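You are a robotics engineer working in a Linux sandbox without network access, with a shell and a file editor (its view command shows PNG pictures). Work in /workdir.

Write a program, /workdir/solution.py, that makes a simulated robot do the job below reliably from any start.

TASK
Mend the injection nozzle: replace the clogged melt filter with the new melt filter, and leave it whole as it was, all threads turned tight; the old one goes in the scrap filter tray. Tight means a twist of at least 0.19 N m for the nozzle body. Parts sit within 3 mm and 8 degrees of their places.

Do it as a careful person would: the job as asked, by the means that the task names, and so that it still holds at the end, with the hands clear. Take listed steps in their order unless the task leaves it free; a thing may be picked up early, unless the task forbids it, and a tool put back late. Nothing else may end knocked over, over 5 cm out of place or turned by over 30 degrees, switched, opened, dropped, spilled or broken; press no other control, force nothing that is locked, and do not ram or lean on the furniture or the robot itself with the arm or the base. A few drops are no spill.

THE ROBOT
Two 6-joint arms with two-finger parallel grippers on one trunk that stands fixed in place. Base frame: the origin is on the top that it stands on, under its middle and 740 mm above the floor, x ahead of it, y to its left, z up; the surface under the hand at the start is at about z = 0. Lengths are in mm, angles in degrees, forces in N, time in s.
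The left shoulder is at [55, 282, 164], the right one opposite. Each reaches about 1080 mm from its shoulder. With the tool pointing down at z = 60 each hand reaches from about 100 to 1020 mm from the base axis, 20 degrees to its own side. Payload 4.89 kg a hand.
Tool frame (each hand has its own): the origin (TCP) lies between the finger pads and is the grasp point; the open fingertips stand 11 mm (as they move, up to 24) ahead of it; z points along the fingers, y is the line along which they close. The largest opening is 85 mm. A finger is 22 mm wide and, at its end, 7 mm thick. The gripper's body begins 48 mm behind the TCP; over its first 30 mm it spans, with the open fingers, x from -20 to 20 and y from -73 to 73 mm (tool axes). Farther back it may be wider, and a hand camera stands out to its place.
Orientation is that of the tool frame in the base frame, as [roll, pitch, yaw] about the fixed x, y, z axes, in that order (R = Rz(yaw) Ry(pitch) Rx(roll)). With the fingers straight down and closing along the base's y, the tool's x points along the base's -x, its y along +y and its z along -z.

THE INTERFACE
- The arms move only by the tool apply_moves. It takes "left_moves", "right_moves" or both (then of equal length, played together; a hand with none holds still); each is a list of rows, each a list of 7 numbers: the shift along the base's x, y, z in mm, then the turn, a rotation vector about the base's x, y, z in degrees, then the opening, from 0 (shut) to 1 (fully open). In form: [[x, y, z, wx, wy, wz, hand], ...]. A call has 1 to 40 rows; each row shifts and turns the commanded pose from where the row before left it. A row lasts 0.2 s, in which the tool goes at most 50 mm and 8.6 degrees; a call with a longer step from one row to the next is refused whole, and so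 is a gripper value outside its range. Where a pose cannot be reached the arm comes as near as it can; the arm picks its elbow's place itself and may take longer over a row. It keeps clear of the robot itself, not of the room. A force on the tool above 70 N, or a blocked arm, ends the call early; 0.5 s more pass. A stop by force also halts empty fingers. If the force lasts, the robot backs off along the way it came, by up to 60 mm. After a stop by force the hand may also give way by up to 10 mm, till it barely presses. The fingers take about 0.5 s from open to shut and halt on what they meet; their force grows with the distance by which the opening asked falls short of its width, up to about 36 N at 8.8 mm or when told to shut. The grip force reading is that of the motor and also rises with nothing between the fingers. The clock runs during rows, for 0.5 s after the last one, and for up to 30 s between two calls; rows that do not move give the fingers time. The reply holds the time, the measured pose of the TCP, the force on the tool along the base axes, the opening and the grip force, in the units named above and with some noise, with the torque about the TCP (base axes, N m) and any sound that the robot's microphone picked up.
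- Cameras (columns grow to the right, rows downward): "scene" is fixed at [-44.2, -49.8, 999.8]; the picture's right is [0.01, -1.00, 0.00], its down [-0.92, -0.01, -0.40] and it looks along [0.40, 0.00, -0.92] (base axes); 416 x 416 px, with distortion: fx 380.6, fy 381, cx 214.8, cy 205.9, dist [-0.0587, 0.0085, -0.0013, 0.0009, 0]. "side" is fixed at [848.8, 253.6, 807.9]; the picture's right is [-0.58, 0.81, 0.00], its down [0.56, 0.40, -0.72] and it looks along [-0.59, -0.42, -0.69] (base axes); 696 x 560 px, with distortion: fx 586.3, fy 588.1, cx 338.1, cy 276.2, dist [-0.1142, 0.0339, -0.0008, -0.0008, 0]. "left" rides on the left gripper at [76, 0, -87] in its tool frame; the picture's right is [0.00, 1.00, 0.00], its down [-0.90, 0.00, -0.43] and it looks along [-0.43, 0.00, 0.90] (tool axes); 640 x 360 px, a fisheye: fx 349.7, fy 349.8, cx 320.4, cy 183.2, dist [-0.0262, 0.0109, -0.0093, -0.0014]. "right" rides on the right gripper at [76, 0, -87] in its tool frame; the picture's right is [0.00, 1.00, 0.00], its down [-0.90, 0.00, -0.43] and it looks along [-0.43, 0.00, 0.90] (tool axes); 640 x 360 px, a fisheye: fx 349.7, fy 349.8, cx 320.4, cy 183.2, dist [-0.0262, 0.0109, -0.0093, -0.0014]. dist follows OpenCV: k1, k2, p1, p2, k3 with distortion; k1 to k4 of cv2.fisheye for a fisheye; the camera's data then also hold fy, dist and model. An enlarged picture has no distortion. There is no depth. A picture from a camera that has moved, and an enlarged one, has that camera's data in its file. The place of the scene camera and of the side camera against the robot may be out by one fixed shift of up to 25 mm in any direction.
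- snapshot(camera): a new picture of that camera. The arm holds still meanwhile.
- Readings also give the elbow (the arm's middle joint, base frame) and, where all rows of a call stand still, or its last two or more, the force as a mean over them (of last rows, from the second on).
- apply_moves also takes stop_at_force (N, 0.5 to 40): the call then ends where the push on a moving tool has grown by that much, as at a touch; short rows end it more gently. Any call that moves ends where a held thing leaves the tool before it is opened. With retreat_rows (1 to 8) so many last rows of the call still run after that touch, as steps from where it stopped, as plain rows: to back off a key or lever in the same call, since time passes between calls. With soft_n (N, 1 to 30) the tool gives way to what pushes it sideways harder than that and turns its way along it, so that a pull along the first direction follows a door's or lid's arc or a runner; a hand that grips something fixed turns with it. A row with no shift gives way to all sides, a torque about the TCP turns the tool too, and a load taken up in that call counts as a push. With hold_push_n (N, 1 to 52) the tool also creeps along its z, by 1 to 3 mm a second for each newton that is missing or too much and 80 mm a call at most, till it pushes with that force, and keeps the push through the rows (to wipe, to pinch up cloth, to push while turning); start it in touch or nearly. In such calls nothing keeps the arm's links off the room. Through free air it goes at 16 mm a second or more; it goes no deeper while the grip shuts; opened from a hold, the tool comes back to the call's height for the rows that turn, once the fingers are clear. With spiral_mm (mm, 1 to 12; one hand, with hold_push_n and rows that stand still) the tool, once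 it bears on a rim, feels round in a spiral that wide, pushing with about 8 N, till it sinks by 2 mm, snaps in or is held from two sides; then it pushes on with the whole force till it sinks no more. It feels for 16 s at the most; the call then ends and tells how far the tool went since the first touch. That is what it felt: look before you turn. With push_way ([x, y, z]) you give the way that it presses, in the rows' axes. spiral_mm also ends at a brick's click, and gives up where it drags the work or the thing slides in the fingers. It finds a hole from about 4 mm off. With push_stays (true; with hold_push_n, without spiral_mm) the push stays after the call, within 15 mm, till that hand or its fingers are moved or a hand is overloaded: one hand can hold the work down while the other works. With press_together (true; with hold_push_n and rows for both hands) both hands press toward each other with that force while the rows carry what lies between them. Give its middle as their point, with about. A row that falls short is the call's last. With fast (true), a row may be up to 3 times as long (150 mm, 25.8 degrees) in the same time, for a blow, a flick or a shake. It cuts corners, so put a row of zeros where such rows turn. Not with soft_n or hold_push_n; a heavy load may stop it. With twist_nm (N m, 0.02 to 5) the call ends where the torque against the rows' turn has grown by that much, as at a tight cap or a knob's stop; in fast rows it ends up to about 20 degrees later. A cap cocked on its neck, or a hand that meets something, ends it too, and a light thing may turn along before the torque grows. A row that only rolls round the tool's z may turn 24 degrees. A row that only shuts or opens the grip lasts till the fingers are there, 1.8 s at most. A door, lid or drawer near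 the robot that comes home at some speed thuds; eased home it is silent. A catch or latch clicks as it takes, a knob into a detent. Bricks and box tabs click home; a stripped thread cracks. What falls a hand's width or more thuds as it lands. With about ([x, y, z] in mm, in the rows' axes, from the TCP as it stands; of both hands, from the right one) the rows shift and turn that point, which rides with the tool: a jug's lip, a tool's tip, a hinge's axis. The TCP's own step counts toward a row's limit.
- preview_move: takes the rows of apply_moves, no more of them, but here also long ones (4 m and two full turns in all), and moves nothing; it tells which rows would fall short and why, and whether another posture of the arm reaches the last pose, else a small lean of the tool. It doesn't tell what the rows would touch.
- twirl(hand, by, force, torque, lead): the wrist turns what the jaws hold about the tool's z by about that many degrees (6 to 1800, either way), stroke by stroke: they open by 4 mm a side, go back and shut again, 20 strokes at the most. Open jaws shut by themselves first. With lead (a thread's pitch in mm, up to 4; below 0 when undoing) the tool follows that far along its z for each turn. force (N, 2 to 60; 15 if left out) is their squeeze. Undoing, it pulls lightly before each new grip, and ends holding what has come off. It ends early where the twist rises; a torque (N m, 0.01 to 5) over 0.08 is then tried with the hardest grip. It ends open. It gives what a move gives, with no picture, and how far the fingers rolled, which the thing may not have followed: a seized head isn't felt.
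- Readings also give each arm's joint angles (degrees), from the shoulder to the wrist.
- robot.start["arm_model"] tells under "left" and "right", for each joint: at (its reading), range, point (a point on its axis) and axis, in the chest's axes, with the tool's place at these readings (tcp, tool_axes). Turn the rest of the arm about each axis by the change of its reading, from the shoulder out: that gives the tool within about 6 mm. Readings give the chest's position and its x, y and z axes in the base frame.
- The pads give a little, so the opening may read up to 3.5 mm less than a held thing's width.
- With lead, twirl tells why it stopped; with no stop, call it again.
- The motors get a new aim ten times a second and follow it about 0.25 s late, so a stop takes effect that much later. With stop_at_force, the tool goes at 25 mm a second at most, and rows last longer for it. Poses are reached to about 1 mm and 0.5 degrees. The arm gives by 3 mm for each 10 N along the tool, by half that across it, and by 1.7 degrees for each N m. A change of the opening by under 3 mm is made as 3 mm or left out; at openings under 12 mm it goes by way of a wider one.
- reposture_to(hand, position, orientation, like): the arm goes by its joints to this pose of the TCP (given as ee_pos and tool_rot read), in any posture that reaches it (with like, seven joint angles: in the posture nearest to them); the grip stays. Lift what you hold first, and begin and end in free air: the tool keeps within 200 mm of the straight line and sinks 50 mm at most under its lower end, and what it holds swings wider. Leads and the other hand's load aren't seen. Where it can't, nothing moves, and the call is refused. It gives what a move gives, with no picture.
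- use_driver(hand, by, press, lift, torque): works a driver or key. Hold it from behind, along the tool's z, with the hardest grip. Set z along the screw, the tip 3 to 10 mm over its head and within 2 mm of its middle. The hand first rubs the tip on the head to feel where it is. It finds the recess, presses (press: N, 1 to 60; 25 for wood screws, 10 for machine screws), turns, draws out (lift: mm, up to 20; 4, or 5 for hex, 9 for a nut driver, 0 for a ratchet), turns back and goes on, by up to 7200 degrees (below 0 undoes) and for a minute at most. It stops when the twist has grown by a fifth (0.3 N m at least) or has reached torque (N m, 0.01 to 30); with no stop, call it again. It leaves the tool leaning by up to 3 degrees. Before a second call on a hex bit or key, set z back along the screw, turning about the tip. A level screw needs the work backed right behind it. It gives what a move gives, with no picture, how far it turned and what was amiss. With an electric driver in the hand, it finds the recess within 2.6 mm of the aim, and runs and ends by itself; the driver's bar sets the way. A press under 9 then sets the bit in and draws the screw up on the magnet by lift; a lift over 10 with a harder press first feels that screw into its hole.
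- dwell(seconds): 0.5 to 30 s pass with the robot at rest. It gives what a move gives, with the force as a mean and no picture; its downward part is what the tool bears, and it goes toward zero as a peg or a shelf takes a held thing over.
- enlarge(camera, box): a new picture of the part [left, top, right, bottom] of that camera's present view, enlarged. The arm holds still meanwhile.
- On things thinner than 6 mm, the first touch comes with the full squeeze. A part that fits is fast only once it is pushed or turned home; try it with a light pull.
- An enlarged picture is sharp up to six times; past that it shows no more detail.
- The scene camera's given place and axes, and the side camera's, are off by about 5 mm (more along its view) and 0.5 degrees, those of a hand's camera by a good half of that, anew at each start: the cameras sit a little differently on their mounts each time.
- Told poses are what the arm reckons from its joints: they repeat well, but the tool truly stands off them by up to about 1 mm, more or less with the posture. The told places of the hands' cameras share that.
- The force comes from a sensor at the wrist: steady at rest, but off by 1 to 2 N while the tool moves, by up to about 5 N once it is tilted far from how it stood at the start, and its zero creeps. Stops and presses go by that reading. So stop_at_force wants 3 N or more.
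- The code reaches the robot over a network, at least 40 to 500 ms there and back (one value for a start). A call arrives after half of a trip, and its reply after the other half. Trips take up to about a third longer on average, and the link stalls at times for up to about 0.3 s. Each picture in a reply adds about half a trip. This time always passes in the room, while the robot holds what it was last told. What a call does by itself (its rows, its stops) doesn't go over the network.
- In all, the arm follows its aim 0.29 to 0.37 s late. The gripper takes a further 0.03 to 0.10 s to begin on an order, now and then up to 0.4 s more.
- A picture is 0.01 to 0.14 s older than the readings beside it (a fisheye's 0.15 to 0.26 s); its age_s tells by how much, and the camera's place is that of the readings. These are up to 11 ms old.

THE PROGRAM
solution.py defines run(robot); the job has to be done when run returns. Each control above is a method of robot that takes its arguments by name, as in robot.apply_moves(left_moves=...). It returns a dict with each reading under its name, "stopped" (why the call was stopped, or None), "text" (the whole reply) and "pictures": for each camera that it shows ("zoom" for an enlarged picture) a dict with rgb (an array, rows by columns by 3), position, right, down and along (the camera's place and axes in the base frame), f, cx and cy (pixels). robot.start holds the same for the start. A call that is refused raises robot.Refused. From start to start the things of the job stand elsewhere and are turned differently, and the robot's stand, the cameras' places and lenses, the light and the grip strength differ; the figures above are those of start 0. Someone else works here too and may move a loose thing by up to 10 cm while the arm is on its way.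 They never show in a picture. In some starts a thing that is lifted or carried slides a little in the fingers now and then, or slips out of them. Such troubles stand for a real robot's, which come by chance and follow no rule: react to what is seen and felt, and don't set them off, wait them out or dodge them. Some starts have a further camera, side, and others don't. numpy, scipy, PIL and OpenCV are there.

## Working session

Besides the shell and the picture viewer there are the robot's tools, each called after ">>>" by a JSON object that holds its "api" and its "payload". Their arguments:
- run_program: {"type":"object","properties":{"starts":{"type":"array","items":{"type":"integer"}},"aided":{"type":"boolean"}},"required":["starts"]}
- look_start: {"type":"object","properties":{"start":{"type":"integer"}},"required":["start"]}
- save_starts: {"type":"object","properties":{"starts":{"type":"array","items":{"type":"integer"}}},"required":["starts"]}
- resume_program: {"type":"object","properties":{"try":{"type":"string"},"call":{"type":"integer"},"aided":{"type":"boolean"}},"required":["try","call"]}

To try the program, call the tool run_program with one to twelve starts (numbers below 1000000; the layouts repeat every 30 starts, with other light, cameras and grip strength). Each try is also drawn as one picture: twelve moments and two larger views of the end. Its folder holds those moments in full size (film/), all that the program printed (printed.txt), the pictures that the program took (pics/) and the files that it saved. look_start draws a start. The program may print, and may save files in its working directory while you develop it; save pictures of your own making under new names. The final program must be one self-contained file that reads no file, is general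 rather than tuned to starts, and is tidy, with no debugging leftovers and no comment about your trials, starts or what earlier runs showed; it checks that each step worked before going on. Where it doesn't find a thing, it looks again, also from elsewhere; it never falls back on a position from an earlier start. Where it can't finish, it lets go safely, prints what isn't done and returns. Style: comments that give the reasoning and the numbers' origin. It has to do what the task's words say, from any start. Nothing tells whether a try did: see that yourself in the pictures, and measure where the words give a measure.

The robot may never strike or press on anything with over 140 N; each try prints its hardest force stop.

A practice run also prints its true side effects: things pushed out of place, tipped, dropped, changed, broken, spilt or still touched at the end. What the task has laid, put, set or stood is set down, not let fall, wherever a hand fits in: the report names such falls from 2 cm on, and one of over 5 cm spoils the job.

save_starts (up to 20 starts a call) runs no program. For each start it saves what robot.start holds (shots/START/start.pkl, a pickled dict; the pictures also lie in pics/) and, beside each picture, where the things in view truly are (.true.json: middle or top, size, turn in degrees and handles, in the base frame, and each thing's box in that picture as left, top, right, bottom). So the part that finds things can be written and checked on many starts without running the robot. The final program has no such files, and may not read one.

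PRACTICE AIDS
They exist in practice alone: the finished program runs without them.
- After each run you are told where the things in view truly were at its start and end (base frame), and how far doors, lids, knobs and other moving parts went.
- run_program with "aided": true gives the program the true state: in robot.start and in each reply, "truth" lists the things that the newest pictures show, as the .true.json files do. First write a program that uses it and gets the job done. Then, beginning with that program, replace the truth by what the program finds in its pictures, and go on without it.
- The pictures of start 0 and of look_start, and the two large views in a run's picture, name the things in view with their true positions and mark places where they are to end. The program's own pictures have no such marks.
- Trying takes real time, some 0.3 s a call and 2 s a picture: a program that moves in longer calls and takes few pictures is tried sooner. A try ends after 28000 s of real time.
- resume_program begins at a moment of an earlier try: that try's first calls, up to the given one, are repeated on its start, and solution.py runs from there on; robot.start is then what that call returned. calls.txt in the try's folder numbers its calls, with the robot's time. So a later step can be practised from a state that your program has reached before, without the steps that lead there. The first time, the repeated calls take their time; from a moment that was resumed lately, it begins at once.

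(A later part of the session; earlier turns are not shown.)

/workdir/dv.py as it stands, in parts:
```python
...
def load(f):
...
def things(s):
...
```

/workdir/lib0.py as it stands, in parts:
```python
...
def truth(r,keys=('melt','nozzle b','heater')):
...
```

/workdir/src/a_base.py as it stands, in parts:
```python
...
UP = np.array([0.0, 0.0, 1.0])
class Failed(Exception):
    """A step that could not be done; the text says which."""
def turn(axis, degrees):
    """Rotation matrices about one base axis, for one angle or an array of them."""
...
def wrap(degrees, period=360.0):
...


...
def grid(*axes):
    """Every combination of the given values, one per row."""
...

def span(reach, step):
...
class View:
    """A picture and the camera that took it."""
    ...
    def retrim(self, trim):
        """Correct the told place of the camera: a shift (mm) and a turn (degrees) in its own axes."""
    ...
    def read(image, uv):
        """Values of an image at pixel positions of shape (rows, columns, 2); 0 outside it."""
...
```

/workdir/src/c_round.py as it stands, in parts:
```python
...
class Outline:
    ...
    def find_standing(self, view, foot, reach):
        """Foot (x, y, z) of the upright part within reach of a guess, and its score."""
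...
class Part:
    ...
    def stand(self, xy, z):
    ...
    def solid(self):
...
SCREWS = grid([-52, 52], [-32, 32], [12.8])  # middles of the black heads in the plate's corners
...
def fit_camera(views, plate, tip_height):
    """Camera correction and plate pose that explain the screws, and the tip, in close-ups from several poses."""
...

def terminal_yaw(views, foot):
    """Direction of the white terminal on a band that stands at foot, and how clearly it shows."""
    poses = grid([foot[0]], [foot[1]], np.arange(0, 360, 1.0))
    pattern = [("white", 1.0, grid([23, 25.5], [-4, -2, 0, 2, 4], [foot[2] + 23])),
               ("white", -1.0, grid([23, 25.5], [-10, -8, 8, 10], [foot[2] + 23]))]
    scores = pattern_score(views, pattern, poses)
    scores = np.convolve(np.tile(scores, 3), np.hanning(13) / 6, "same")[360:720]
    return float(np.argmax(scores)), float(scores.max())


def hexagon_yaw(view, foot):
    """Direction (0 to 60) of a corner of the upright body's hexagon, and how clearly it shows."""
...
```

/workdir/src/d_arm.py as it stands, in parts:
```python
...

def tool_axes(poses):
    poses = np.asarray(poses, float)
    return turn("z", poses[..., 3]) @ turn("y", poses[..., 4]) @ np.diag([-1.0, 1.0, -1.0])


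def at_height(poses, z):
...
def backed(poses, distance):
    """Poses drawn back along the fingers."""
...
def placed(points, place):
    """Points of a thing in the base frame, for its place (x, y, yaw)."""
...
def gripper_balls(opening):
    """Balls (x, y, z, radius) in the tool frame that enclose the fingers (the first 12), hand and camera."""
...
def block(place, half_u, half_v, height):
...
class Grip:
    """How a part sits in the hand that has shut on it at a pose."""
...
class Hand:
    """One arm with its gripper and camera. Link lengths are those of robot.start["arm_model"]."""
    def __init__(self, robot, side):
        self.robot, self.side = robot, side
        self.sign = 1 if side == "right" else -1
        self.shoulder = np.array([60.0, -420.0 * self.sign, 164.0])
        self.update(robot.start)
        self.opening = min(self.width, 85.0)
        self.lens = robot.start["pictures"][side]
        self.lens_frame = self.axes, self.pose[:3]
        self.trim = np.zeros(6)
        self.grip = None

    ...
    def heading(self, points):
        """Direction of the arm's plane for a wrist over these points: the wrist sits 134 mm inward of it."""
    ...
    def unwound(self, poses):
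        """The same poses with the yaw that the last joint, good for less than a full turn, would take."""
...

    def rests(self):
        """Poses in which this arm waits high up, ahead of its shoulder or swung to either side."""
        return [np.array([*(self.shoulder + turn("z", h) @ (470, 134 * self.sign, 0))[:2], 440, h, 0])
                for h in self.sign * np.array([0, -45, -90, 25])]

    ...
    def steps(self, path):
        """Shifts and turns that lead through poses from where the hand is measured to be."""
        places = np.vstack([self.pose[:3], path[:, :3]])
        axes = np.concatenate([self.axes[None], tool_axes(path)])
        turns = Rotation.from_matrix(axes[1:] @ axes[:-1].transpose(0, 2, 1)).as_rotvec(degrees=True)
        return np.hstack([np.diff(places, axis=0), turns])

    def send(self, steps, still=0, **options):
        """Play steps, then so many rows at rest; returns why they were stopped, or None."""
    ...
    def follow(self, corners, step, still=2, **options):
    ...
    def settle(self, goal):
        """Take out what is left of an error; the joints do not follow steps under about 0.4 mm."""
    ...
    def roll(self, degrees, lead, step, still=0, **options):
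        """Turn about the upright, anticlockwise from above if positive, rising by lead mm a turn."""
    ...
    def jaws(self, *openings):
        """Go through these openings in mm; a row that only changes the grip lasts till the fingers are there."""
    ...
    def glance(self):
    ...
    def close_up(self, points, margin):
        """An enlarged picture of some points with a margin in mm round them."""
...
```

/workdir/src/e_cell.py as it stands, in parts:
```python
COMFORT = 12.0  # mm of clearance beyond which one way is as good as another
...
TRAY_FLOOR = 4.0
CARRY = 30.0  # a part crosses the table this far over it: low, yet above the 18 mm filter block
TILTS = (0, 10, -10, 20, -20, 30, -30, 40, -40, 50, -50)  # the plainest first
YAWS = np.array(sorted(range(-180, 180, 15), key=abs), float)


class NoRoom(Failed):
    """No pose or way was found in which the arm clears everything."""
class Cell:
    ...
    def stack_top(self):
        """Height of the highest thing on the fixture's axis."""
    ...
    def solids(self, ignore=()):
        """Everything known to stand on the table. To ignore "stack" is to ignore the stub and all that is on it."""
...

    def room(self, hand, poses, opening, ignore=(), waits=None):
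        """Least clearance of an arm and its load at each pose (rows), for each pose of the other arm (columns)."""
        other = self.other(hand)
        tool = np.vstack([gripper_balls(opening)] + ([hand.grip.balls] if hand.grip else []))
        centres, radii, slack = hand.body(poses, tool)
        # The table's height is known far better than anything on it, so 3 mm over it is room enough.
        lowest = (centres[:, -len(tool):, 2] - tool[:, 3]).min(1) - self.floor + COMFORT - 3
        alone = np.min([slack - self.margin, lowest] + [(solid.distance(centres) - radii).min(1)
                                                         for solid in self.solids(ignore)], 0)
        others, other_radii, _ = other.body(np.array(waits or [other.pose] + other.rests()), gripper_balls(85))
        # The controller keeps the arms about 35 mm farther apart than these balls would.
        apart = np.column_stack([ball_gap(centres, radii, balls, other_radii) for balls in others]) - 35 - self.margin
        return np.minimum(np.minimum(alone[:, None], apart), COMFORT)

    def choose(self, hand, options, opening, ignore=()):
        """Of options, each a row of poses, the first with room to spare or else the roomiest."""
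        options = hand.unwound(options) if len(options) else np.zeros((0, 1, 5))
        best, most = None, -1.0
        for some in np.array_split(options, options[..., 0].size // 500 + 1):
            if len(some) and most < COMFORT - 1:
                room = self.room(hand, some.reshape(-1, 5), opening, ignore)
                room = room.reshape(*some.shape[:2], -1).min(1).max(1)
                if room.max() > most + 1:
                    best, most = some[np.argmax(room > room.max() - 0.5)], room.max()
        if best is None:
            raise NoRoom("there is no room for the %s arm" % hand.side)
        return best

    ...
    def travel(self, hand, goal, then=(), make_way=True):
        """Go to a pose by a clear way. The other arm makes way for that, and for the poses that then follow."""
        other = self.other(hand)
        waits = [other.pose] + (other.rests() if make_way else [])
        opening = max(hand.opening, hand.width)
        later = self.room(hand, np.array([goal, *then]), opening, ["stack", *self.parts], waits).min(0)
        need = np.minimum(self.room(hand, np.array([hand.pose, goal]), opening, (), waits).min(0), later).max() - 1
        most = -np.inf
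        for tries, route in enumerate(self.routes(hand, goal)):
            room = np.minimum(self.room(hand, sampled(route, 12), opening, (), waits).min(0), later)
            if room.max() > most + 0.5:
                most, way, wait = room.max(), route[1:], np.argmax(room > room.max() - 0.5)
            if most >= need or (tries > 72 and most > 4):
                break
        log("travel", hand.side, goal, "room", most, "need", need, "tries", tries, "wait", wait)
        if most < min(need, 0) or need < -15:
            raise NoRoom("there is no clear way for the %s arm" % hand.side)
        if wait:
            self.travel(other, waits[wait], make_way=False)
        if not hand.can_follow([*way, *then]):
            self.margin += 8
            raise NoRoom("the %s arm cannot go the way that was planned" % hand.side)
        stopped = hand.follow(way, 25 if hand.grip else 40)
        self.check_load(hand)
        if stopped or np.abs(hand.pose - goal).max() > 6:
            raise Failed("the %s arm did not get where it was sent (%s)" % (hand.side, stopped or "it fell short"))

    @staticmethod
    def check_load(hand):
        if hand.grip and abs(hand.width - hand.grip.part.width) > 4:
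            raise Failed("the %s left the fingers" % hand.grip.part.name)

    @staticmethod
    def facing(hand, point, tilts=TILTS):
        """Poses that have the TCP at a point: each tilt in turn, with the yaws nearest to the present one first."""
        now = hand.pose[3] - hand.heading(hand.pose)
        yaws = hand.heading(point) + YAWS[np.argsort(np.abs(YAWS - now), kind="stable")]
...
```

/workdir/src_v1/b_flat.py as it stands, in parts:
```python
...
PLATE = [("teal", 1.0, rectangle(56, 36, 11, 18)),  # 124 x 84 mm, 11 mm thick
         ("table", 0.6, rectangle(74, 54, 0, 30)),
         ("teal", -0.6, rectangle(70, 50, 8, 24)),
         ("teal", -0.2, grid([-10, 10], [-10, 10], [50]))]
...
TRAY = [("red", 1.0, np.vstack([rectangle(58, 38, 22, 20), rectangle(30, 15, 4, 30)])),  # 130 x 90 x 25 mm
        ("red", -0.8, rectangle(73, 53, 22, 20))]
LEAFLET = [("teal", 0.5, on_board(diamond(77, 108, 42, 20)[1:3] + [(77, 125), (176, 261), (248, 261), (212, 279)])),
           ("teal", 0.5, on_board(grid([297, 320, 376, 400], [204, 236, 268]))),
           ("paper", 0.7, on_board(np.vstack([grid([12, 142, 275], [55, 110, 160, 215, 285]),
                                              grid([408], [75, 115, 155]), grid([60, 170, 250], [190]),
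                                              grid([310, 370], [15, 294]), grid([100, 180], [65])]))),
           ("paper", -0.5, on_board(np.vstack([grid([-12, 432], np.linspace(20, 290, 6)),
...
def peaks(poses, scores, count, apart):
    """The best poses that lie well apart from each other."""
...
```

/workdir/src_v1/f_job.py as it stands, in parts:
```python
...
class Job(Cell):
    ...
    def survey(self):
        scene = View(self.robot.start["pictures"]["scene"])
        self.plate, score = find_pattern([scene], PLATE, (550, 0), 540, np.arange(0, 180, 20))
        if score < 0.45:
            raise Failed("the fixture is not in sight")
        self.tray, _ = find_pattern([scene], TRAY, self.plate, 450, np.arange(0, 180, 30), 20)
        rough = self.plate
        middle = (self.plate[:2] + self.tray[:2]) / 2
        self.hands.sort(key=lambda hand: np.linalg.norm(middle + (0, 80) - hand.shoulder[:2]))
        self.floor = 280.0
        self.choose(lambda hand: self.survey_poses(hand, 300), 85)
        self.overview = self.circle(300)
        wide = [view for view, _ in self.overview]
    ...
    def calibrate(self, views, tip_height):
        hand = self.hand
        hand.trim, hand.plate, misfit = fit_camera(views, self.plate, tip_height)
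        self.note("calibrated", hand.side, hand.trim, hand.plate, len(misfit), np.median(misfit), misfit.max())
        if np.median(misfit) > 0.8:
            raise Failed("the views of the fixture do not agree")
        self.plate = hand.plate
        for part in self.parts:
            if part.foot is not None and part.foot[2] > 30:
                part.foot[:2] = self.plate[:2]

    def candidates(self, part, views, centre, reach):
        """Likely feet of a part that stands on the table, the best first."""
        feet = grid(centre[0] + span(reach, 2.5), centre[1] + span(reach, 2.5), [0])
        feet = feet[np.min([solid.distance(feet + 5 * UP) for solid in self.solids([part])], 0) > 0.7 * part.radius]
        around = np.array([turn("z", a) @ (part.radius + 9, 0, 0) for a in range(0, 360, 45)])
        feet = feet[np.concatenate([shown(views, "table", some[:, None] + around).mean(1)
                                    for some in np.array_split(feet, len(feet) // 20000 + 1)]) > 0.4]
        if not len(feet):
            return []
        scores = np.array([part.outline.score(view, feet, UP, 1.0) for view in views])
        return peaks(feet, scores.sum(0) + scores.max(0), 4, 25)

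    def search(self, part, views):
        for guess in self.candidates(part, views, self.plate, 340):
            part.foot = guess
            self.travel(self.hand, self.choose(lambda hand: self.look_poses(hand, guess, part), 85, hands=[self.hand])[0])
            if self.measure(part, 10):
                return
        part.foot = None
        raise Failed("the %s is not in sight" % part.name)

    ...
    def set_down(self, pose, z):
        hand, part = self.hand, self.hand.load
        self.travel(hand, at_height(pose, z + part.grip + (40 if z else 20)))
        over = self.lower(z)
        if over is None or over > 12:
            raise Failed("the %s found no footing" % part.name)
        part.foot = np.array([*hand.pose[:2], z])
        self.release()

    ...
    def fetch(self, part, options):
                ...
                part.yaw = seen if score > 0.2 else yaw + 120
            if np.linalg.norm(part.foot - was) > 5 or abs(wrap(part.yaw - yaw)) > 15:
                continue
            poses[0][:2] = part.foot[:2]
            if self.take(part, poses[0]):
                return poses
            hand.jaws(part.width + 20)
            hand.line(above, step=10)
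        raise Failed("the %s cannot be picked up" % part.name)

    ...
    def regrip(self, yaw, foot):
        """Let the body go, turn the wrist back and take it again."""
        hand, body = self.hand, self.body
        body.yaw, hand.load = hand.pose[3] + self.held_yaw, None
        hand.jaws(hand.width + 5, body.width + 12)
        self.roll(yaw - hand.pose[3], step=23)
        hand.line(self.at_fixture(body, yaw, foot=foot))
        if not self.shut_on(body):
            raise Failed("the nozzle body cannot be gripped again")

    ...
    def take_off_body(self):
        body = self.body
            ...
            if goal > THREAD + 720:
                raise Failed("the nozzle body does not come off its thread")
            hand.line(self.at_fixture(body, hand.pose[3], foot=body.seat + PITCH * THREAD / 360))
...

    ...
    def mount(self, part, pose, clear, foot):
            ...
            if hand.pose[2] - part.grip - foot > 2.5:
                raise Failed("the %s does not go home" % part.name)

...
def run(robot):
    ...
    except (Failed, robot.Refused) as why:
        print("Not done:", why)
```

```bash
cd /workdir && python3 - <<'E'
p='src/e_cell.py'; s=open(p).read()
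s=s.replace('def room(self, hand, poses, opening, ignore=(), waits=None):','def room(self, hand, poses, tool, ignore=(), waits=None):')
s=s.replace('''        tool = np.vstack([gripper_balls(opening)] + ([hand.grip.balls] if hand.grip else []))
''','')
s=s.replace('Least clearance of an arm and its load at','Least clearance of an arm with its tool at')
s=s.replace('def choose(self, hand, options, opening, ignore=()):','def choose(self, hand, options, tool, ignore=()):')
s=s.replace('some.reshape(-1, 5), opening, ignore','some.reshape(-1, 5), tool, ignore')
s=s.replace('        opening = max(hand.opening, hand.width)\n','        tool = hand.tool()\n')
s=s.replace('*then]), opening,','*then]), tool,').replace('goal]), opening,','goal]), tool,').replace('12), opening,','12), tool,')
a=s.index('    @staticmethod\n    def facing')
s=s[:a].rstrip()+'\n'
open(p,'w').write(s)
p='src/d_arm.py'; s=open(p).read()
s=s.replace('''    def rests(self):''','''    def tool(self):
        """Balls round the gripper as it is now, and round its load."""
        return np.vstack([gripper_balls(max(self.opening, self.width))] + ([self.grip.balls] if self.grip else []))

    def yaws(self, point, swing=0):
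        """Yaws to try at a point; those that take about a given swing of the wrist come first."""
        yaws = np.arange(-165, 166, 15.0)
        now = self.pose[3] - self.heading(self.pose)
        return self.heading(point) + yaws[np.argsort(np.abs(np.abs(yaws - now) - swing) + 0.2 * np.abs(yaws))]

    def facing(self, point, tilts=TILTS, swing=0):
        """Poses that have the TCP at a point, the plainest first."""
        return np.array([(*point, yaw, tilt) for tilt in tilts for yaw in self.yaws(point, swing)])

    def rests(self):''')
s=s.replace('''def tool_axes(poses):''','''TILTS = (0, 10, -10, 20, -20, 30, -30, 40, -40, 50, -50)


def tool_axes(poses):''')
open(p,'w').write(s)
p='src/e_cell.py'; s=open(p).read()
s=s.replace('''TILTS = (0, 10, -10, 20, -20, 30, -30, 40, -40, 50, -50)  # the plainest first
YAWS = np.array(sorted(range(-180, 180, 15), key=abs), float)
''','')
open(p,'w').write(s)
E
cat > src/f_look.py <<'E'


class Looking(Cell):
    """Finding the things and measuring where they are."""

    def survey(self):
        """Find everything from high up, and calibrate the working hand's camera on the fixture."""
        self.floor = 280.0  # the leaflet, not yet found, stands 265 mm high
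        for first in self.table_views():
            self.plate, score = find_pattern([first], PLATE, (550, 0), 540, np.arange(0, 180, 20))
            if score > 0.45:
                break
        else:
            raise Failed("the fixture is not in sight")
        rough = self.plate[:2]
        tray, score = find_pattern([first], TRAY, rough, 450, np.arange(0, 180, 30), 20)
        middle = (rough + tray[:2]) / 2 if score > 0.6 else rough
        self.hands.sort(key=lambda hand: np.linalg.norm(middle + (0, 80) - hand.shoulder[:2]))
        hand = self.hands[0]

        self.overview, close = [], []
        for _ in self.circle(300):
            self.overview.append(hand.glance())
            if not close:
                self.plate, score = find_pattern(self.overview, PLATE, rough, 70, np.arange(0, 180, 10), 8)
                if score < 0.45:
                    raise Failed("the fixture is not where it seemed to be")
            close.append(self.fixture_view())
        first.origin[:2] += self.plate[:2] - rough  # a fixed camera may be out by 25 mm
        wide = self.overview + [first]
        leaflet, score = find_pattern(wide, LEAFLET, self.plate, 420, np.arange(0, 360, 10), 20)
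        log("leaflet", leaflet, score)
        self.leaflet = leaflet if score > 0.45 else None
        for part in (self.band, self.body, self.old):
            part.stand(self.plate, part.seat)
        self.floor = 100.0  # only low things are left to find

        close += [self.fixture_view() for _ in self.circle(195)]
        hand.trim, self.plate, misfit = fit_camera(close, self.plate, self.body.top[2])
        log("calibrated", hand.side, hand.trim, self.plate, misfit)
        if misfit > 0.8:
            raise Failed("the views of the fixture do not agree")
        for part in (self.band, self.body, self.old):
            part.stand(self.plate, part.seat)
        for view in self.overview:
            view.retrim(hand.trim)
        if self.leaflet is not None:
            self.leaflet, _ = find_pattern(wide, LEAFLET, leaflet, 20, leaflet[2] + span(6, 3), 10)
        self.band.yaw, score = terminal_yaw(close, self.band.foot)
        log("terminal", self.band.yaw, score)
        if score < 0.25:
            self.find_terminal()
        self.find_tray(self.overview, self.plate, 450)
        self.search(self.new, self.plate, 340, self.overview)

    def table_views(self):
        """Views of the whole table: those of the start, then fresh ones from the raised hands and past them."""
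        pictures = self.robot.start["pictures"]
        yield from (View(pictures[name]) for name in ("scene", "side") if name in pictures)
        for hand in self.hands:
            ahead, _, aside, _ = hand.rests()
            for pose in (ahead, ahead + (0, 0, 0, 160, 0), aside):
                self.travel(hand, pose)
                yield hand.glance()
        yield View(self.robot.snapshot(camera="scene")["pictures"]["scene"])

    def circle(self, z):
        """Take the working hand to three poses over the fixture, a third of a turn apart."""
        hand = self.hands[0]
        back = hand.shoulder[:2] - self.plate[:2]
        spots = [(*(self.plate[:2] + back / np.linalg.norm(back) * d), z) for d in (0, 25, 50, 80)]
        sense = 1 if hand.pose[3] < hand.heading(hand.pose) else -1
        options = [[(*spot, hand.heading(spot) + sense * yaw, 0) for yaw in (-120, 0, 120)] for spot in spots]
        for pose in self.choose(hand, options, hand.tool()):
            self.travel(hand, pose)
            yield pose

    def fixture_view(self):
        return self.hands[0].close_up(placed(np.vstack([SCREWS, 130 * UP]), self.plate), 18)

    def look_at(self, point, distances, swing=0):
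        """Bring a hand to face a point from one of these distances, and return that hand."""
        for hand in self.hands:
            options = np.concatenate([backed(hand.facing(point, [tilt], swing), distance)
                                      for tilt in TILTS for distance in distances])
            try:
                self.travel(hand, self.choose(hand, options[:, None], hand.tool())[0])
                return hand
            except NoRoom:
                continue
        raise NoRoom("neither hand can look at (%.0f, %.0f)" % (point[0], point[1]))

    def lookouts(self, centre):
        """Fresh pictures from over a place, twice, and then from a ring round it."""
        for aside in [(0, 0, 0)] * 2 + [turn("z", a) @ (200, 0, 0) for a in range(0, 360, 60)]:
            try:
                yield [self.look_at(np.add((centre[0], centre[1], 0), aside), (220, 300), swing=150).glance()]
            except NoRoom:
                continue

    def find_tray(self, views, centre, reach):
        for views in itertools.chain([views], self.lookouts(centre)):
            tray, score = find_pattern(views, TRAY, centre, reach, np.arange(0, 180, 30), 20)
            log("tray", tray, score)
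            if score > 0.6:
                self.tray = tray
                return
        raise Failed("the scrap tray is not in sight")

    def find_terminal(self):
        """Go round the band until its terminal shows."""
        band = self.band
        for _ in range(4):
            hand = self.look_at(band.top, (110, 170, 240), swing=110)
            band.yaw, score = terminal_yaw([hand.close_up([band.foot, band.top], 35)], band.foot)
            log("terminal", band.yaw, score)
            if score > 0.3:
                return
        raise Failed("the band's terminal is not in sight")

    def candidates(self, part, views, centre, reach):
        """Likely feet of a part that stands on the table, the best first."""
        feet = grid(centre[0] + span(reach, 2.5), centre[1] + span(reach, 2.5), [0])
        feet = feet[np.min([solid.distance(feet + 5 * UP) for solid in self.solids([part])], 0) > 0.7 * part.radius]
        around = np.array([turn("z", a) @ (part.radius + 9, 0, 0) for a in range(0, 360, 45)])
        feet = feet[np.concatenate([shown(views, "table", some[:, None] + around).mean(1)
                                    for some in np.array_split(feet, len(feet) // 20000 + 1)]) > 0.4]
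        if not len(feet):
            return []
        scores = np.array([part.outline.score(view, feet, UP, 1.0) for view in views])
        return peaks(feet, scores.sum(0) + scores.max(0), 2, 25)

    def search(self, part, centre, reach, views=None):
        """Find a part that may be anywhere within reach of a place."""
        self.floor = 100.0
        part.foot = None
        for views in itertools.chain([views] if views else [], self.lookouts(centre)):
            for foot in self.candidates(part, views, centre, reach):
                part.stand(foot, foot[2])
                if self.measure(self.look_at(part.top, (90, 150, 240)), part):
                    self.floor = 0.0
                    return self.find_terminal() if part is self.band else None
                part.foot = None
        raise Failed("the %s is not in sight" % part.name)

    def measure(self, hand, part):
        """Look closely where a standing part should be; if it is there, correct its place and yaw."""
        mounted = self.mounted(part)
        reach = 5 if mounted else 10
        view = hand.close_up([part.foot, part.top], part.radius + reach + 4)
        foot, score = part.outline.find_standing(view, part.foot, reach)
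        log("measured", part.name, foot, score, "off", foot - part.foot, "sight", (foot - view.origin)[:2] / (view.origin - part.top)[2])
        if score < 0.33:
            return False
        if not mounted:
            part.foot = foot
        if part is self.band:
            yaw, score = terminal_yaw([view], foot)
            log("terminal", yaw, score, "was", part.yaw)
            part.yaw = yaw if score > 0.3 else part.yaw
        if part is self.body:
            yaw, score = hexagon_yaw(view, foot)
            log("hexagon", yaw, score, "was", part.yaw % 60)
            part.yaw += wrap(yaw - part.yaw, 60) if score > 0.3 else 0
        return True
E
cat > src/g_job.py <<'E'


class Handling(Looking):
    """Picking the parts up and putting them down."""

    def grasps(self, hand, part, tilts=TILTS):
        return hand.facing(part.foot + part.grip * UP, tilts)

    def fetch(self, part, plans, hands=None):
        """Pick a part up. plans(hand) gives options, each a grasp and the poses that must be possible after it."""
        for _ in range(3):
            for hand in [] if part.lying else hands or self.hands[:1]:
                try:
                    return self.pick(hand, part, plans)
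                except NoRoom:
                    continue
            self.ferry(part)
        raise NoRoom("the %s cannot be taken as it has to be" % part.name)

    def ferry(self, part):
        """Move a part, by whichever hand and grasp will do, to stand on a free spot near the fixture."""
        for hand in self.hands:
            try:
                self.pick(hand, part, lambda hand: self.grasps(hand, part)[:, None])
            except NoRoom:
                continue
            self.lift(hand)
            return self.park(hand)
        raise NoRoom("neither hand reaches the %s" % part.name)

    def pick(self, hand, part, plans):
        """Look at a part from just over it, go down round it and shut the fingers; returns the hand."""
        opening = part.width + 20
        for _ in range(5):
            options = np.array(plans(hand))
            if not len(options):
                raise NoRoom("the %s cannot be taken where it has to go" % part.name)
            top = self.stack_top() if self.mounted(part) else part.top[2]
            options = np.concatenate([options, backed(options[:, :1], top - options[:, :1, 2] + 70)], 1)
            grasp, *_, above = self.choose(hand, options, gripper_balls(opening), [part, "stack"])
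            hand.jaws(opening)
            self.travel(hand, above, then=[grasp])
            foot, yaw = part.foot, part.yaw
            if not self.measure(hand, part):
                self.search(part, foot, 140, [hand.glance()])
                continue
            if np.linalg.norm(part.foot - foot) > 5 or abs(wrap(part.yaw - yaw)) > 12 and part is self.band:
                continue
            grasp[:3] += part.foot - foot
            if not (hand.follow([backed(grasp, top - grasp[2] + 32)], 10, still=0)
                    or hand.follow([grasp], 5, stop_at_force=8)) and self.shut_on(hand, part, grasp):
                return hand
            hand.jaws(opening)
            hand.follow([above], 10)
        raise Failed("the %s cannot be picked up" % part.name)

    def shut_on(self, hand, part, grasp):
        hand.settle(grasp)
        hand.jaws(0)
        log("took", part.name, hand.width, hand.pose - grasp, hand.force)
        if abs(hand.width - part.width) > 2.5:
            return False
        hand.grip, part.foot = Grip(part, hand.pose), None
        return True

    def let_go(self, hand, xy, z, margin=20):
        """Open in two steps, since a sudden opening can flick a light part."""
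        part = hand.grip.part
        part.stand(xy, z)
        part.yaw, hand.grip = hand.pose[3] + hand.grip.yaw, None
        hand.jaws(hand.width + 5, part.width + margin)
        return part

    def release(self, hand, xy, z):
        """Let go, draw back along the fingers and see that the part stands where it was left."""
        part = self.let_go(hand, xy, z)
        top = self.stack_top() if self.mounted(part) else part.top[2]
        hand.follow([backed(hand.pose, top - hand.pose[2] + 70)], 15)
        if not self.measure(hand, part):
            self.search(part, xy, 140, [hand.glance()])
            raise Failed("the %s did not stay where it was put" % part.name)

    def lift(self, hand):
        """Draw the held part straight up, until it is clear of the fixture or the tray."""
        foot = hand.grip.foot(hand.pose)
        under = np.linalg.norm(foot[:2] - self.plate[:2]) < 5
        height = max(self.stack_top() + COMFORT + 2 if under else CARRY, foot[2] + 15)
        stopped = hand.follow([hand.pose + (0, 0, height - foot[2], 0, 0)], 5, still=0, stop_at_force=30)
        log("lifted", hand.grip.part.name, hand.force, hand.width, stopped)
        self.check_load(hand)
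        if stopped:
            raise Failed("the %s is caught as it rises" % hand.grip.part.name)

    def lower(self, hand, z, force):
        """Go down until the held part bears on something; returns how far its foot then is over height z."""
        def over():
            return hand.grip.foot(hand.pose)[2] - z

        stopped = over() > 12 and hand.follow([hand.pose - (0, 0, over() - 8, 0, 0)], 5, 0, stop_at_force=force + 1)
        stopped = stopped or hand.follow([hand.pose - (0, 0, over() + 7, 0, 0)], 1.5, 0, stop_at_force=force)
        log("lowered", hand.grip.part.name, over(), hand.pose, hand.force, hand.width, bool(stopped))
        self.check_load(hand)
        if not stopped:
            raise Failed("the %s found no footing" % hand.grip.part.name)
        return over()

    def set_down(self, hand, z):
        if self.lower(hand, z, 4) > 12:
            raise Failed("something is in the way under the %s" % hand.grip.part.name)
        self.release(hand, hand.grip.foot(hand.pose), z)

    def free_spots(self):
        """Bare table near the fixture where the working hand has room to pick a part up, the best first."""
        hand = self.hands[0]
        spots = grid(self.plate[0] + span(300, 15), self.plate[1] + span(300, 15), [0])
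        disc = np.array([turn("z", a) @ (r, 0, 0) for a in range(0, 360, 30) for r in (15, 35, 55)], np.float32)
        table = np.max([shown([view], "table", spots[:, None] + disc) for view in self.overview], 0)
        spots = spots[np.sort(table, 1)[:, 1] > 0.5]
        gap = np.min([solid.distance(spots + 10 * UP) for solid in self.solids()], 0)
        others = [self.plate[:2]] + [part.foot[:2] for part in self.parts if part.foot is not None]
        apart = np.linalg.norm(spots[:, None, :2] - np.array(others), axis=2)
        # 125 mm keeps the camera, which stands out 107 mm, off the other parts at any yaw.
        cost = apart[:, 0] + 5 * np.maximum(125 - apart.min(1), 0) + 5 * np.maximum(55 - gap, 0)
        order = np.argsort(cost)[:150]
        poses = np.array([(x, y, 40, hand.heading((x, y)) + yaw, 0) for x, y, _ in spots[order]
                          for yaw in range(-135, 136, 45)]).reshape(-1, 5)
        if not len(poses):
            raise NoRoom("there is no free spot on the table")
        cramped = (self.room(hand, poses, gripper_balls(63)).max(1) < COMFORT - 1).reshape(len(order), -1).mean(1)
        return spots[order[np.argsort(cost[order] + 100 * cramped + 1000 * (cramped == 1))]]

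    def park(self, hand):
        """Stand the held part on a free spot of the table."""
        grip = hand.grip
        options = [[grip.pose(spot, z, yaw) for z in (1, CARRY, 80)] for some in np.array_split(self.free_spots(), 15)
                   for turns in (slice(0, 7), slice(7, None)) for spot in some for yaw in hand.yaws(spot)[turns]]
        down, above, _ = self.choose(hand, options, hand.tool())
        log("parking", grip.part.name, down)
        self.travel(hand, above, then=[down])
        self.set_down(hand, 0)

    def mount(self, hand, yaws, z):
        """Carry the held part over the fixture, at one of some yaws, and lower it until its foot is at height z."""
        grip, top = hand.grip, self.stack_top()
        options = [[grip.pose(self.plate, height, yaw) for height in (top + COMFORT + 2, top + 5, z)] for yaw in yaws]
        above, near, down = self.choose(hand, options, hand.tool(), ["stack"])
        self.travel(hand, above, then=[down])
        hand.follow([near], 10, stop_at_force=6)
        hand.settle(near)
        over = self.lower(hand, z, 6)
        for spiral in (3, 5):
            if over > 2.5:  # on a rim, unless the part has slid in the fingers
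                hand.send([], still=10, hold_push_n=10, spiral_mm=spiral, push_way=[0, 0, -1])
                self.check_load(hand)
                over = grip.foot(hand.pose)[2] - z
                log("spiral", over, hand.pose - down, hand.force)
        if over > 7:
            raise Failed("the %s does not go home" % grip.part.name)
        self.release(hand, self.plate, z)

    def recover(self):
        """After a step has failed: put down what is held, or find what was dropped."""
        for hand in self.hands:
            if hand.grip:
                part, foot = hand.grip.part, hand.grip.foot(hand.pose)
                if abs(hand.width - part.width) <= 4:
                    self.lift(hand)
                    self.park(hand)
                else:
                    hand.grip = None
                    hand.follow([at_height(hand.pose, max(hand.pose[2], 170))], 15)
                    hand.jaws(85)
                    self.search(part, foot, 200)


PITCH = 2.0  # mm a turn
THREAD_START = 46.0  # height of the body's foot where the thread takes: three turns over its seat
TIGHT = 0.19  # N m


class Job(Handling):
    """The steps. Each begins from wherever its part is, so that it can be tried again."""

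    def at_fixture(self, part, z, yaw):
        return np.array([*self.plate[:2], z + part.grip, yaw, 0.0])

    def band_grasps(self):
        """Yaws at which the fingers miss the terminal; first those at which the camera sees it."""
        return [self.band.yaw + side + more for side in (180, 0) for more in (0, 20, -20, 40, -40)]

    def take_off_band(self):
        band = self.band
        if self.mounted(band):
            hand = self.fetch(band, lambda hand: [[self.at_fixture(band, band.foot[2], yaw)] for yaw in self.band_grasps()])
            self.lift(hand)
            self.park(hand)

    def stroke(self):
        """The lowest and highest yaw between which the hand can turn the body."""
        hand, body = self.hands[0], self.body
        options = [[self.at_fixture(body, body.seat, hand.heading(self.plate) + yaw) for yaw in np.linspace(a, a + size, 21)]
                   for size in (300, 240, 180, 120, 60) for a in np.arange(-150, 151 - size, 30)]
        poses = self.choose(hand, options, gripper_balls(body.width + 20), ["stack"])
        for pose in poses[::4]:
            pose[:] = hand.unwound(pose)
        return poses[0, 3], poses[-1, 3]

    def take_body(self, yaw, yaws):
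        """Grip the body on its thread, with the other arm clear of a stroke over these yaws."""
        body = self.body
        hand = self.pick(self.hands[0], body, lambda hand: [[self.at_fixture(body, body.foot[2], y) for y in (yaw, *yaws)]])
        return hand

    def regrip(self, hand, yaw, z):
        """Let the body go, turn the wrist back and take it again."""
        body = self.let_go(hand, self.plate, z, margin=12)
        hand.roll(yaw - hand.pose[3], 0, 23)
        grasp = self.at_fixture(body, z, yaw)
        hand.follow([grasp], 10)
        if not self.shut_on(hand, body, grasp):
            raise Failed("the nozzle body cannot be gripped again")

    def take_off_body(self):
        body = self.body
        if not self.mounted(body):
            return
        low, high = self.stroke()
        z = body.foot[2]
        hand = self.take_body(low, np.linspace(low, high, 7))
        self.body_home = self.body_home if self.body_home is not None else body.yaw
        left = (THREAD_START - z) / PITCH * 360 + 40
        for _ in range(40):
            if left > 5:
                if hand.pose[3] > high - 5:
                    self.regrip(hand, low, z)
                before = hand.pose[3]
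                stopped = hand.roll(min(high - before, left), PITCH, 15, still=1)
                log("undo", left, hand.pose, hand.force, hand.torque, stopped)
                left -= hand.pose[3] - before
                z = min(z + PITCH * (hand.pose[3] - before) / 360, THREAD_START)
            elif hand.follow([hand.pose + (0, 0, 6, 0, 0)], 1.5, 0, stop_at_force=14):  # 5 N of that is its weight
                self.check_load(hand)
                hand.follow([self.at_fixture(body, z, hand.pose[3])], 5)
                left = 120
            else:
                self.lift(hand)
                return self.park(hand)
        self.let_go(hand, self.plate, z)
        raise Failed("the nozzle body does not come off its thread")

    def tray_places(self, hand, tilt):
        """Poses that stand the old filter in the tray, in its middle if that can be reached."""
        spots = placed([(u, v, TRAY_FLOOR + self.old.grip) for u in (0, 20, -20, 35, -35) for v in (0, 15, -15)], self.tray)
        poses = np.concatenate([hand.facing(spot, [tilt]) for spot in spots])
        return np.stack([poses, poses + (0, 0, 45, 0, 0)], 1)

    def onward_plans(self, hand, part, places):
        """Options for a filter, which may be turned on the way but must keep its tilt in the hand."""
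        options = []
        for tilt in TILTS:
            try:
                place = self.choose(hand, places(hand, tilt), gripper_balls(part.width + 20), [part, "stack"])
            except NoRoom:
                continue
            options += [[grasp, *place] for grasp in self.grasps(hand, part, [tilt])]
        return options

    def scrap_old_filter(self):
        old = self.old
        hand = self.fetch(old, lambda hand: self.onward_plans(hand, old, self.tray_places), self.hands)
        self.lift(hand)
        for _ in range(3):
            down, above = self.choose(hand, self.tray_places(hand, hand.grip.tilt), hand.tool())
            self.travel(hand, above, then=[down])
            view = hand.glance()
            tray, score = find_pattern([view], TRAY, self.tray, 140, np.arange(0, 180, 30), 20)
            there = pattern_score([view], TRAY, self.tray[None])[0]
            log("tray", tray, score, "known", self.tray, there)
            if there > max(0.3, score - 0.2):
                return self.set_down(hand, TRAY_FLOOR)
            self.find_tray([view], self.tray, 140)
        raise Failed("the scrap tray does not stay put")

    def fit_new_filter(self):
        new = self.new

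        def places(hand, tilt):
            poses = hand.facing((*self.plate[:2], new.seat + new.grip), [tilt])
            return np.stack([poses, poses + (0, 0, 30, 0, 0)], 1)

        if not self.mounted(new):
            hand = self.fetch(new, lambda hand: self.onward_plans(hand, new, places))
            self.lift(hand)
            self.mount(hand, hand.yaws(self.plate), new.seat)

    def put_back(self, part, yaws, home, z):
        """Take a part at one of yaws() and mount it turned as it was at home."""
        hand = self.fetch(part, lambda hand: [[(*part.foot[:2], part.foot[2] + part.grip, yaw, 0),
                                               self.at_fixture(part, z, yaw + home - part.yaw)] for yaw in yaws(hand)])
        self.lift(hand)
        self.mount(hand, [home - hand.grip.yaw], z)

    def screw_on_body(self):
        body = self.body
        if not self.mounted(body):
            # The thread takes wherever the body is set on, and ends whole turns later at the same yaw.
            self.put_back(body, lambda hand: hand.yaws(body.foot), self.body_home, THREAD_START)
        low, high = self.stroke()
        z = body.foot[2]
        hand = self.take_body(high, np.linspace(low, high, 7))
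        zero, slow, twist = hand.torque[2], 0, 0.0
        for _ in range(60):
            if hand.pose[3] < low + 8:
                self.regrip(hand, high, z)
            before = hand.pose[3]
            if slow:
                hand.roll(-5, PITCH, 2, still=3)
                twist = hand.torque[2] - zero
                slow = slow + 1 if twist > 0.05 or slow < 4 else 0
            else:
                slow = int(bool(hand.roll(low - before, PITCH, 12, still=2, twist_nm=0.12, soft_n=3)))
            z += PITCH * (hand.pose[3] - before) / 360
            log("do up", slow, (THREAD_START - z) * 180, hand.pose, hand.force, hand.torque, twist)
            if twist > 0.3 or slow > 15:
                break
        held = hand.torque[2]
        self.release(hand, self.plate, body.seat)
        log("tight", held - hand.torque[2])
        if held - hand.torque[2] < TIGHT + 0.02:
            raise Failed("the nozzle body is not tight")

    def slide_on_band(self):
        band = self.band
        if not self.mounted(band):
            self.put_back(band, lambda hand: self.band_grasps(), self.band_home, band.seat)
        log("band yaw", band.yaw, self.band_home)

    def stand_clear(self):
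        for hand in self.hands:
            if hand.pose[2] < 250:
                self.travel(hand, hand.unwound(hand.rests()[0]))

    def persist(self, step):
        for tries_left in range(4, -1, -1):
            try:
                self.recover()
                return step()
            except Failed as why:
                log("FAILED", step.__name__, str(why))
                if not tries_left:
                    raise

    def work(self):
        self.survey()
        self.band_home, self.body_home = self.band.yaw, None
        self.body.yaw = self.band.yaw
        for step in (self.take_off_band, self.take_off_body, self.scrap_old_filter, self.fit_new_filter,
                     self.screw_on_body, self.slide_on_band, self.stand_clear):
            self.persist(step)


def run(robot):
    try:
        Job(robot).work()
    except (Failed, robot.Refused) as why:
        print("Not done:", why)
E
rm src/f_job.py
cat > build.sh <<'E'
#!/bin/sh
# ./build.sh [extra files]; with no extra files the log lines are stripped
cd /workdir/src
if [ -z "$1" ]; then cat a_base.py b_flat.py c_round.py d_arm.py e_cell.py f_look.py g_job.py | grep -v '^ *log(' > ../solution.py
else cat a_base.py b_flat.py c_round.py d_arm.py e_cell.py f_look.py g_job.py "$@" > ../solution.py; fi
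python3 -m py_compile ../solution.py
E
cat > fake.py <<'E'
"""Planner test: kinematic fake robot, vision replaced by the truth."""
import sys,pickle,time,numpy as np
from dv import things
src=''.join(open(f'/workdir/src/{f}.py').read() for f in ('a_base','b_flat','c_round','d_arm','e_cell','f_look','g_job'))
exec(src)
np.set_printoptions(precision=0,suppress=True,linewidth=200)
OUT=[]
def log(*a): OUT.append(a)
class Fake:
    class Refused(Exception): pass
    def __init__(s,n):
        s.start=pickle.load(open(f'/workdir/shots/{n}/start.pkl','rb')); s.r={k:v for k,v in s.start.items() if k!='pictures'}; s.r['stopped']=None; s.rows=0; s.calls=0
    def apply_moves(s,**kw):
        side='left' if 'left_moves' in kw else 'right'; s.calls+=1
        p=np.array(s.r[side+'_ee_pos'],float); R=Rotation.from_euler('xyz',s.r[side+'_tool_rot'],degrees=True)
        for row in kw[side+'_moves']:
            assert np.linalg.norm(row[:3])<=50 and (np.linalg.norm(row[3:6])<=8.6 or (abs(row[5])<=24 and row[3]==row[4]==0)),row
            p+=row[:3]; R=Rotation.from_rotvec(row[3:6],degrees=True)*R; s.rows+=1
        s.r[side+'_ee_pos']=p; s.r[side+'_tool_rot']=R.as_euler('xyz',degrees=True)
        s.r[side+'_width']=row[6]*85 if row[6]>0 else s.next_width
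        s.r[side+'_wrist_torque']=[0,0,0.4 if row[6]==0 and 'twist_nm' not in kw and len(kw[side+'_moves'])==6 else 0]
        s.r['stopped']='twist' if 'twist_nm' in kw else None
        return dict(s.r)
    def preview_move(s,**kw): return {'text':'ok'}
class TableView:
    pass
class J(Job):
    def __init__(s,robot,T,moved):
        super().__init__(robot); s.T=T; s.moved=moved
    def survey(s):
        T=s.T; s.floor=280
        s.plate=np.array([*T['nozzle body']['centre'][:2],T['nozzle body']['yaw']],float)
        tray=np.array([*T['scrap']['top'][:2],T['scrap']['yaw']],float); tray[:2]+=s.moved[2:]
        middle=(s.plate[:2]+tray[:2])/2
        s.hands.sort(key=lambda hand: np.linalg.norm(middle + (0, 80) - hand.shoulder[:2]))
        list(s.circle(300)); L=T['nozzle leaflet']
        s.leaflet=np.array([*L['centre'][:2],L['yaw']],float); s.leaflet=np.array([*placed([0,7,0],s.leaflet)[:2],L['yaw']])
        for part in (s.band,s.body,s.old): part.stand(s.plate,part.seat)
        s.floor=100; list(s.circle(195)); s.tray=tray; s.band.yaw=T['heater band']['yaw']-90
        s.new.stand(np.add(T['new melt filter']['centre'][:2],s.moved[:2]),0)
        s.look_at(s.new.top,(90,150,240)); s.floor=0; s.overview=[None]
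        global BLOCK,JOB; JOB=s
        BLOCK=block((*(s.plate[:2]+((-10,-200) if s.plate[0]<500 else (10,200))),90),45,20,18)
    def measure(s,hand,part): return True
    def shut_on(s,hand,part,grasp):
        s.robot.next_width=part.width; log('grasp',hand.side,part.name,grasp); return super().shut_on(hand,part,grasp)
    def lower(s,hand,z,force):
        hand.follow([hand.pose-(0,0,hand.grip.foot(hand.pose)[2]-z,0,0)],5); log('place',hand.side,hand.grip.part.name,hand.pose); return 0
def shown(views,material,points):
    p=points.astype(float)+5*UP
    return (np.min([so.distance(p) for so in JOB.solids()+[BLOCK]],0)>0)*(p[...,0]<1100)*1.0
Hand.glance=lambda s:None
def find_pattern(v,p,c,*a): return c,1
def pattern_score(*a): return [1]
def one(n,moved=np.zeros(4),verbose=False):
    OUT.clear(); r=Fake(n); j=J(r,things(n),moved); t=time.time(); res='ok'
    try: j.work()
    except Failed as e: res='FAIL '+str(e)
    tr=[o for o in OUT if o[0]=='travel']
    print(n,moved if moved.any() else '',res,j.hands[0].side,'rows',r.rows,'cpu %.0f'%(time.time()-t),'min room %.0f'%min(o[4] for o in tr),'max tries',max(o[8] for o in tr),'waits',sum(o[10]>0 for o in tr),
          'tilts',[int(round(o[3][4])) for o in OUT if o[0]=='place'],[o[1:] for o in OUT if o[0]=='FAILED'][:3],flush=True)
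    if verbose:
        for o in OUT:
            if o[0] not in('undo','do up','took','lifted'): print('   ',*[('%.0f'%x if isinstance(x,float) else x) for x in o])
if __name__=='__main__':
    for n in (map(int,sys.argv[1:]) if len(sys.argv)>1 else range(30)): one(n,verbose=len(sys.argv)>1)
E
python3 fake.py 0
```

```text
0  ok left rows 845 cpu 11 min room 2 max tries 8 waits 0 tilts [0, 0, 0, 10, 0, 0] []
    travel left [300. -40. 300.  73.   0.] room 12 need 11 tries 0 wait 0
    travel left [300. -40. 300. -47.   0.] room 12 need 11 tries 0 wait 0
    travel left [ 300.  -40.  300. -167.    0.] room 12 need 11 tries 0 wait 0
    travel left [ 300.  -40.  195. -167.    0.] room 12 need 11 tries 0 wait 0
    travel left [300. -40. 195. -47.   0.] room 12 need 11 tries 0 wait 0
    travel left [300. -40. 195.  73.   0.] room 12 need 11 tries 0 wait 0
    travel left [313.  41. 136.  81.   0.] room 12 need 11 tries 0 wait 0
    travel left [300. -40. 200.  -0.   0.] room 12 need 11 tries 0 wait 0
    grasp left heater band [300. -40.  88.  -0.   0.]
    parking heater band [ 225. -145.   27.  -16.   -0.]
    travel left [ 225. -145.   56.  -16.   -0.] room 10 need 9 tries 4 wait 0
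    place left heater band [ 225. -145.   26.  -16.    0.]
    travel left [ 300.  -40.  200. -197.    0.] room 12 need 11 tries 0 wait 0
    grasp left nozzle body [ 300.  -40.  103. -197.    0.]
    grasp left nozzle body [ 300.  -40.  105. -197.    0.]
    grasp left nozzle body [ 300.  -40.  106. -197.    0.]
    grasp left nozzle body [ 300.  -40.  108. -197.    0.]
    parking nozzle body [165. -25.  64.  15.  -0.]
    travel left [165. -25.  93.  15.  -0.] room 10 need 9 tries 4 wait 0
    place left nozzle body [165. -25.  63.  15.  -0.]
    travel left [300. -40. 158.  28.   0.] room 12 need 11 tries 0 wait 0
    grasp left clogged filter [300. -40.  85.  28.   0.]
    travel left [205. 104.  92.  32.   0.] room 11 need 11 tries 0 wait 0
    tray [205. 104. -79.] 1 known [205. 104. -79.] 1
    place left clogged filter [205. 104.  47.  32.   0.]
    travel left [314.  28. 115. -84.  10.] room 12 need 11 tries 0 wait 0
    grasp left new filter [313.  41.  43. -84.  10.]
    travel left [300. -40. 115. -92.  10.] room 2 need 1 tries 0 wait 0
    place left new filter [300. -40.  85. -92.  10.]
    travel left [ 165.  -25.  160. -105.    0.] room 12 need 11 tries 0 wait 0
    grasp left nozzle body [ 165.  -25.   63. -105.    0.]
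    travel left [ 300.  -40.  165. -137.    0.] room 6 need 5 tries 4 wait 0
    place left nozzle body [ 300.  -40.  109. -137.   -0.]
    travel left [300. -40. 206. 103.   0.] room 12 need 11 tries 0 wait 0
    grasp left nozzle body [300. -40. 109. 103.   0.]
    grasp left nozzle body [300. -40. 107. 103.   0.]
    tight 0
    travel left [ 225. -145.  102.  -16.    0.] room 12 need 11 tries 0 wait 0
    grasp left heater band [ 225. -145.   26.  -16.    0.]
    travel left [300. -40. 170.  -0.   0.] room 12 need 11 tries 8 wait 0
    place left heater band [300. -40.  88.  -0.  -0.]
    band yaw -180 -180
    travel left [530. 286. 440.  -0.   0.] room 12 need 11 tries 0 wait 0
```

```bash
cd /workdir && python3 - <<'E'
p='src/g_job.py'; s=open(p).read()
old='''            options = np.concatenate([options, backed(options[:, :1], top - options[:, :1, 2] + 70)], 1)
'''
new='''            lifted = options[:, :1] + (0, 0, max(top + 15 - part.foot[2], CARRY) if self.mounted(part) else CARRY, 0, 0)
            options = np.concatenate([options, lifted, backed(options[:, :1], top - options[:, :1, 2] + 70)], 1)
'''
assert old in s
s=s.replace(old,new)
open(p,'w').write(s)
E
cat > fakeall.py <<'E'
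import sys
sys.argv,args=sys.argv[:1],sys.argv[1:]
import fake
for n in range(int(args[0]),30,2): fake.one(n)
E
export OMP_NUM_THREADS=1 OPENBLAS_NUM_THREADS=1; (python3 fakeall.py 0 > /tmp/f0.txt 2>&1 & python3 fakeall.py 1 > /tmp/f1.txt 2>&1; wait); cat /tmp/f0.txt /tmp/f1.txt | sort -n | cut -c1-330
```

```text
0  ok left rows 845 cpu 13 min room 2 max tries 8 waits 0 tilts [0, 0, 0, 10, 0, 0] []
1  ok left rows 825 cpu 11 min room 2 max tries 8 waits 0 tilts [0, 0, 0, 0, 0, 0] []
2  ok left rows 820 cpu 11 min room 2 max tries 8 waits 0 tilts [0, 0, 0, 0, 0, 0] []
3  ok left rows 821 cpu 10 min room 2 max tries 8 waits 0 tilts [0, 0, 0, 10, 0, 0] []
4  ok left rows 823 cpu 12 min room 2 max tries 8 waits 0 tilts [0, 0, 0, 0, 0, 0] []
5  ok left rows 854 cpu 11 min room 2 max tries 8 waits 0 tilts [0, 0, 40, 0, 0, 0] []
6  ok left rows 832 cpu 12 min room 2 max tries 8 waits 0 tilts [0, 0, 0, 20, 0, 0] []
7  ok left rows 868 cpu 13 min room 2 max tries 8 waits 0 tilts [0, 0, 50, 10, 0, 0] []
8  ok left rows 845 cpu 13 min room 2 max tries 8 waits 1 tilts [0, 0, 0, 0, 0, 0] []
9  ok left rows 818 cpu 10 min room 2 max tries 8 waits 0 tilts [0, 0, 0, 0, 0, 0] []
10  ok left rows 841 cpu 11 min room 2 max tries 8 waits 1 tilts [0, 0, 0, 0, 0, 0] []
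11  ok left rows 891 cpu 12 min room 2 max tries 8 waits 1 tilts [0, 0, 30, 10, 0, 0] []
12  ok left rows 875 cpu 11 min room 2 max tries 8 waits 0 tilts [0, 0, 0, 0, 0, 0] []
13  ok left rows 833 cpu 12 min room 2 max tries 8 waits 0 tilts [0, 0, 50, 10, 0, 0] []
14  ok left rows 851 cpu 12 min room 2 max tries 8 waits 1 tilts [0, 0, 0, 0, 0, 0] []
15  ok left rows 833 cpu 14 min room 2 max tries 8 waits 0 tilts [0, 0, 10, 0, 0, 0] []
16  ok left rows 845 cpu 12 min room 2 max tries 8 waits 1 tilts [0, 0, 0, 0, 0, 0] []
17  ok left rows 857 cpu 12 min room 2 max tries 8 waits 0 tilts [0, 0, 0, 0, 0, 0] []
18  ok left rows 855 cpu 13 min room 2 max tries 8 waits 1 tilts [0, 0, 0, 0, 0, 0] []
19  ok left rows 823 cpu 13 min room 2 max tries 8 waits 1 tilts [0, 0, 0, 20, 0, 0] []
20  ok left rows 858 cpu 12 min room 2 max tries 8 waits 1 tilts [0, 0, 0, 0, 0, 0] []
21  ok left rows 828 cpu 13 min room 2 max tries 8 waits 0 tilts [0, 0, 0, 20, 0, 0] []
22  ok left rows 833 cpu 12 min room 2 max tries 8 waits 1 tilts [0, 0, 0, 0, 0, 0] []
23  ok left rows 885 cpu 13 min room 2 max tries 8 waits 1 tilts [0, 0, 0, 10, 0, 0] []
24  ok left rows 842 cpu 11 min room 2 max tries 8 waits 1 tilts [0, 0, 0, 0, 0, 0] []
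25  ok left rows 924 cpu 11 min room 2 max tries 8 waits 4 tilts [0, 0, 0, -10, 0, 0] []
26  ok left rows 820 cpu 12 min room 2 max tries 10 waits 0 tilts [0, 0, 0, 0, 0, 0] []
27  ok left rows 829 cpu 10 min room 2 max tries 8 waits 1 tilts [0, 0, 0, 0, 0, 0] []
28  ok left rows 828 cpu 11 min room 2 max tries 8 waits 0 tilts [0, 0, 0, 0, 0, 0] []
29  ok left rows 889 cpu 12 min room 2 max tries 10 waits 4 tilts [0, 0, 0, 0, 0, 0] []
```

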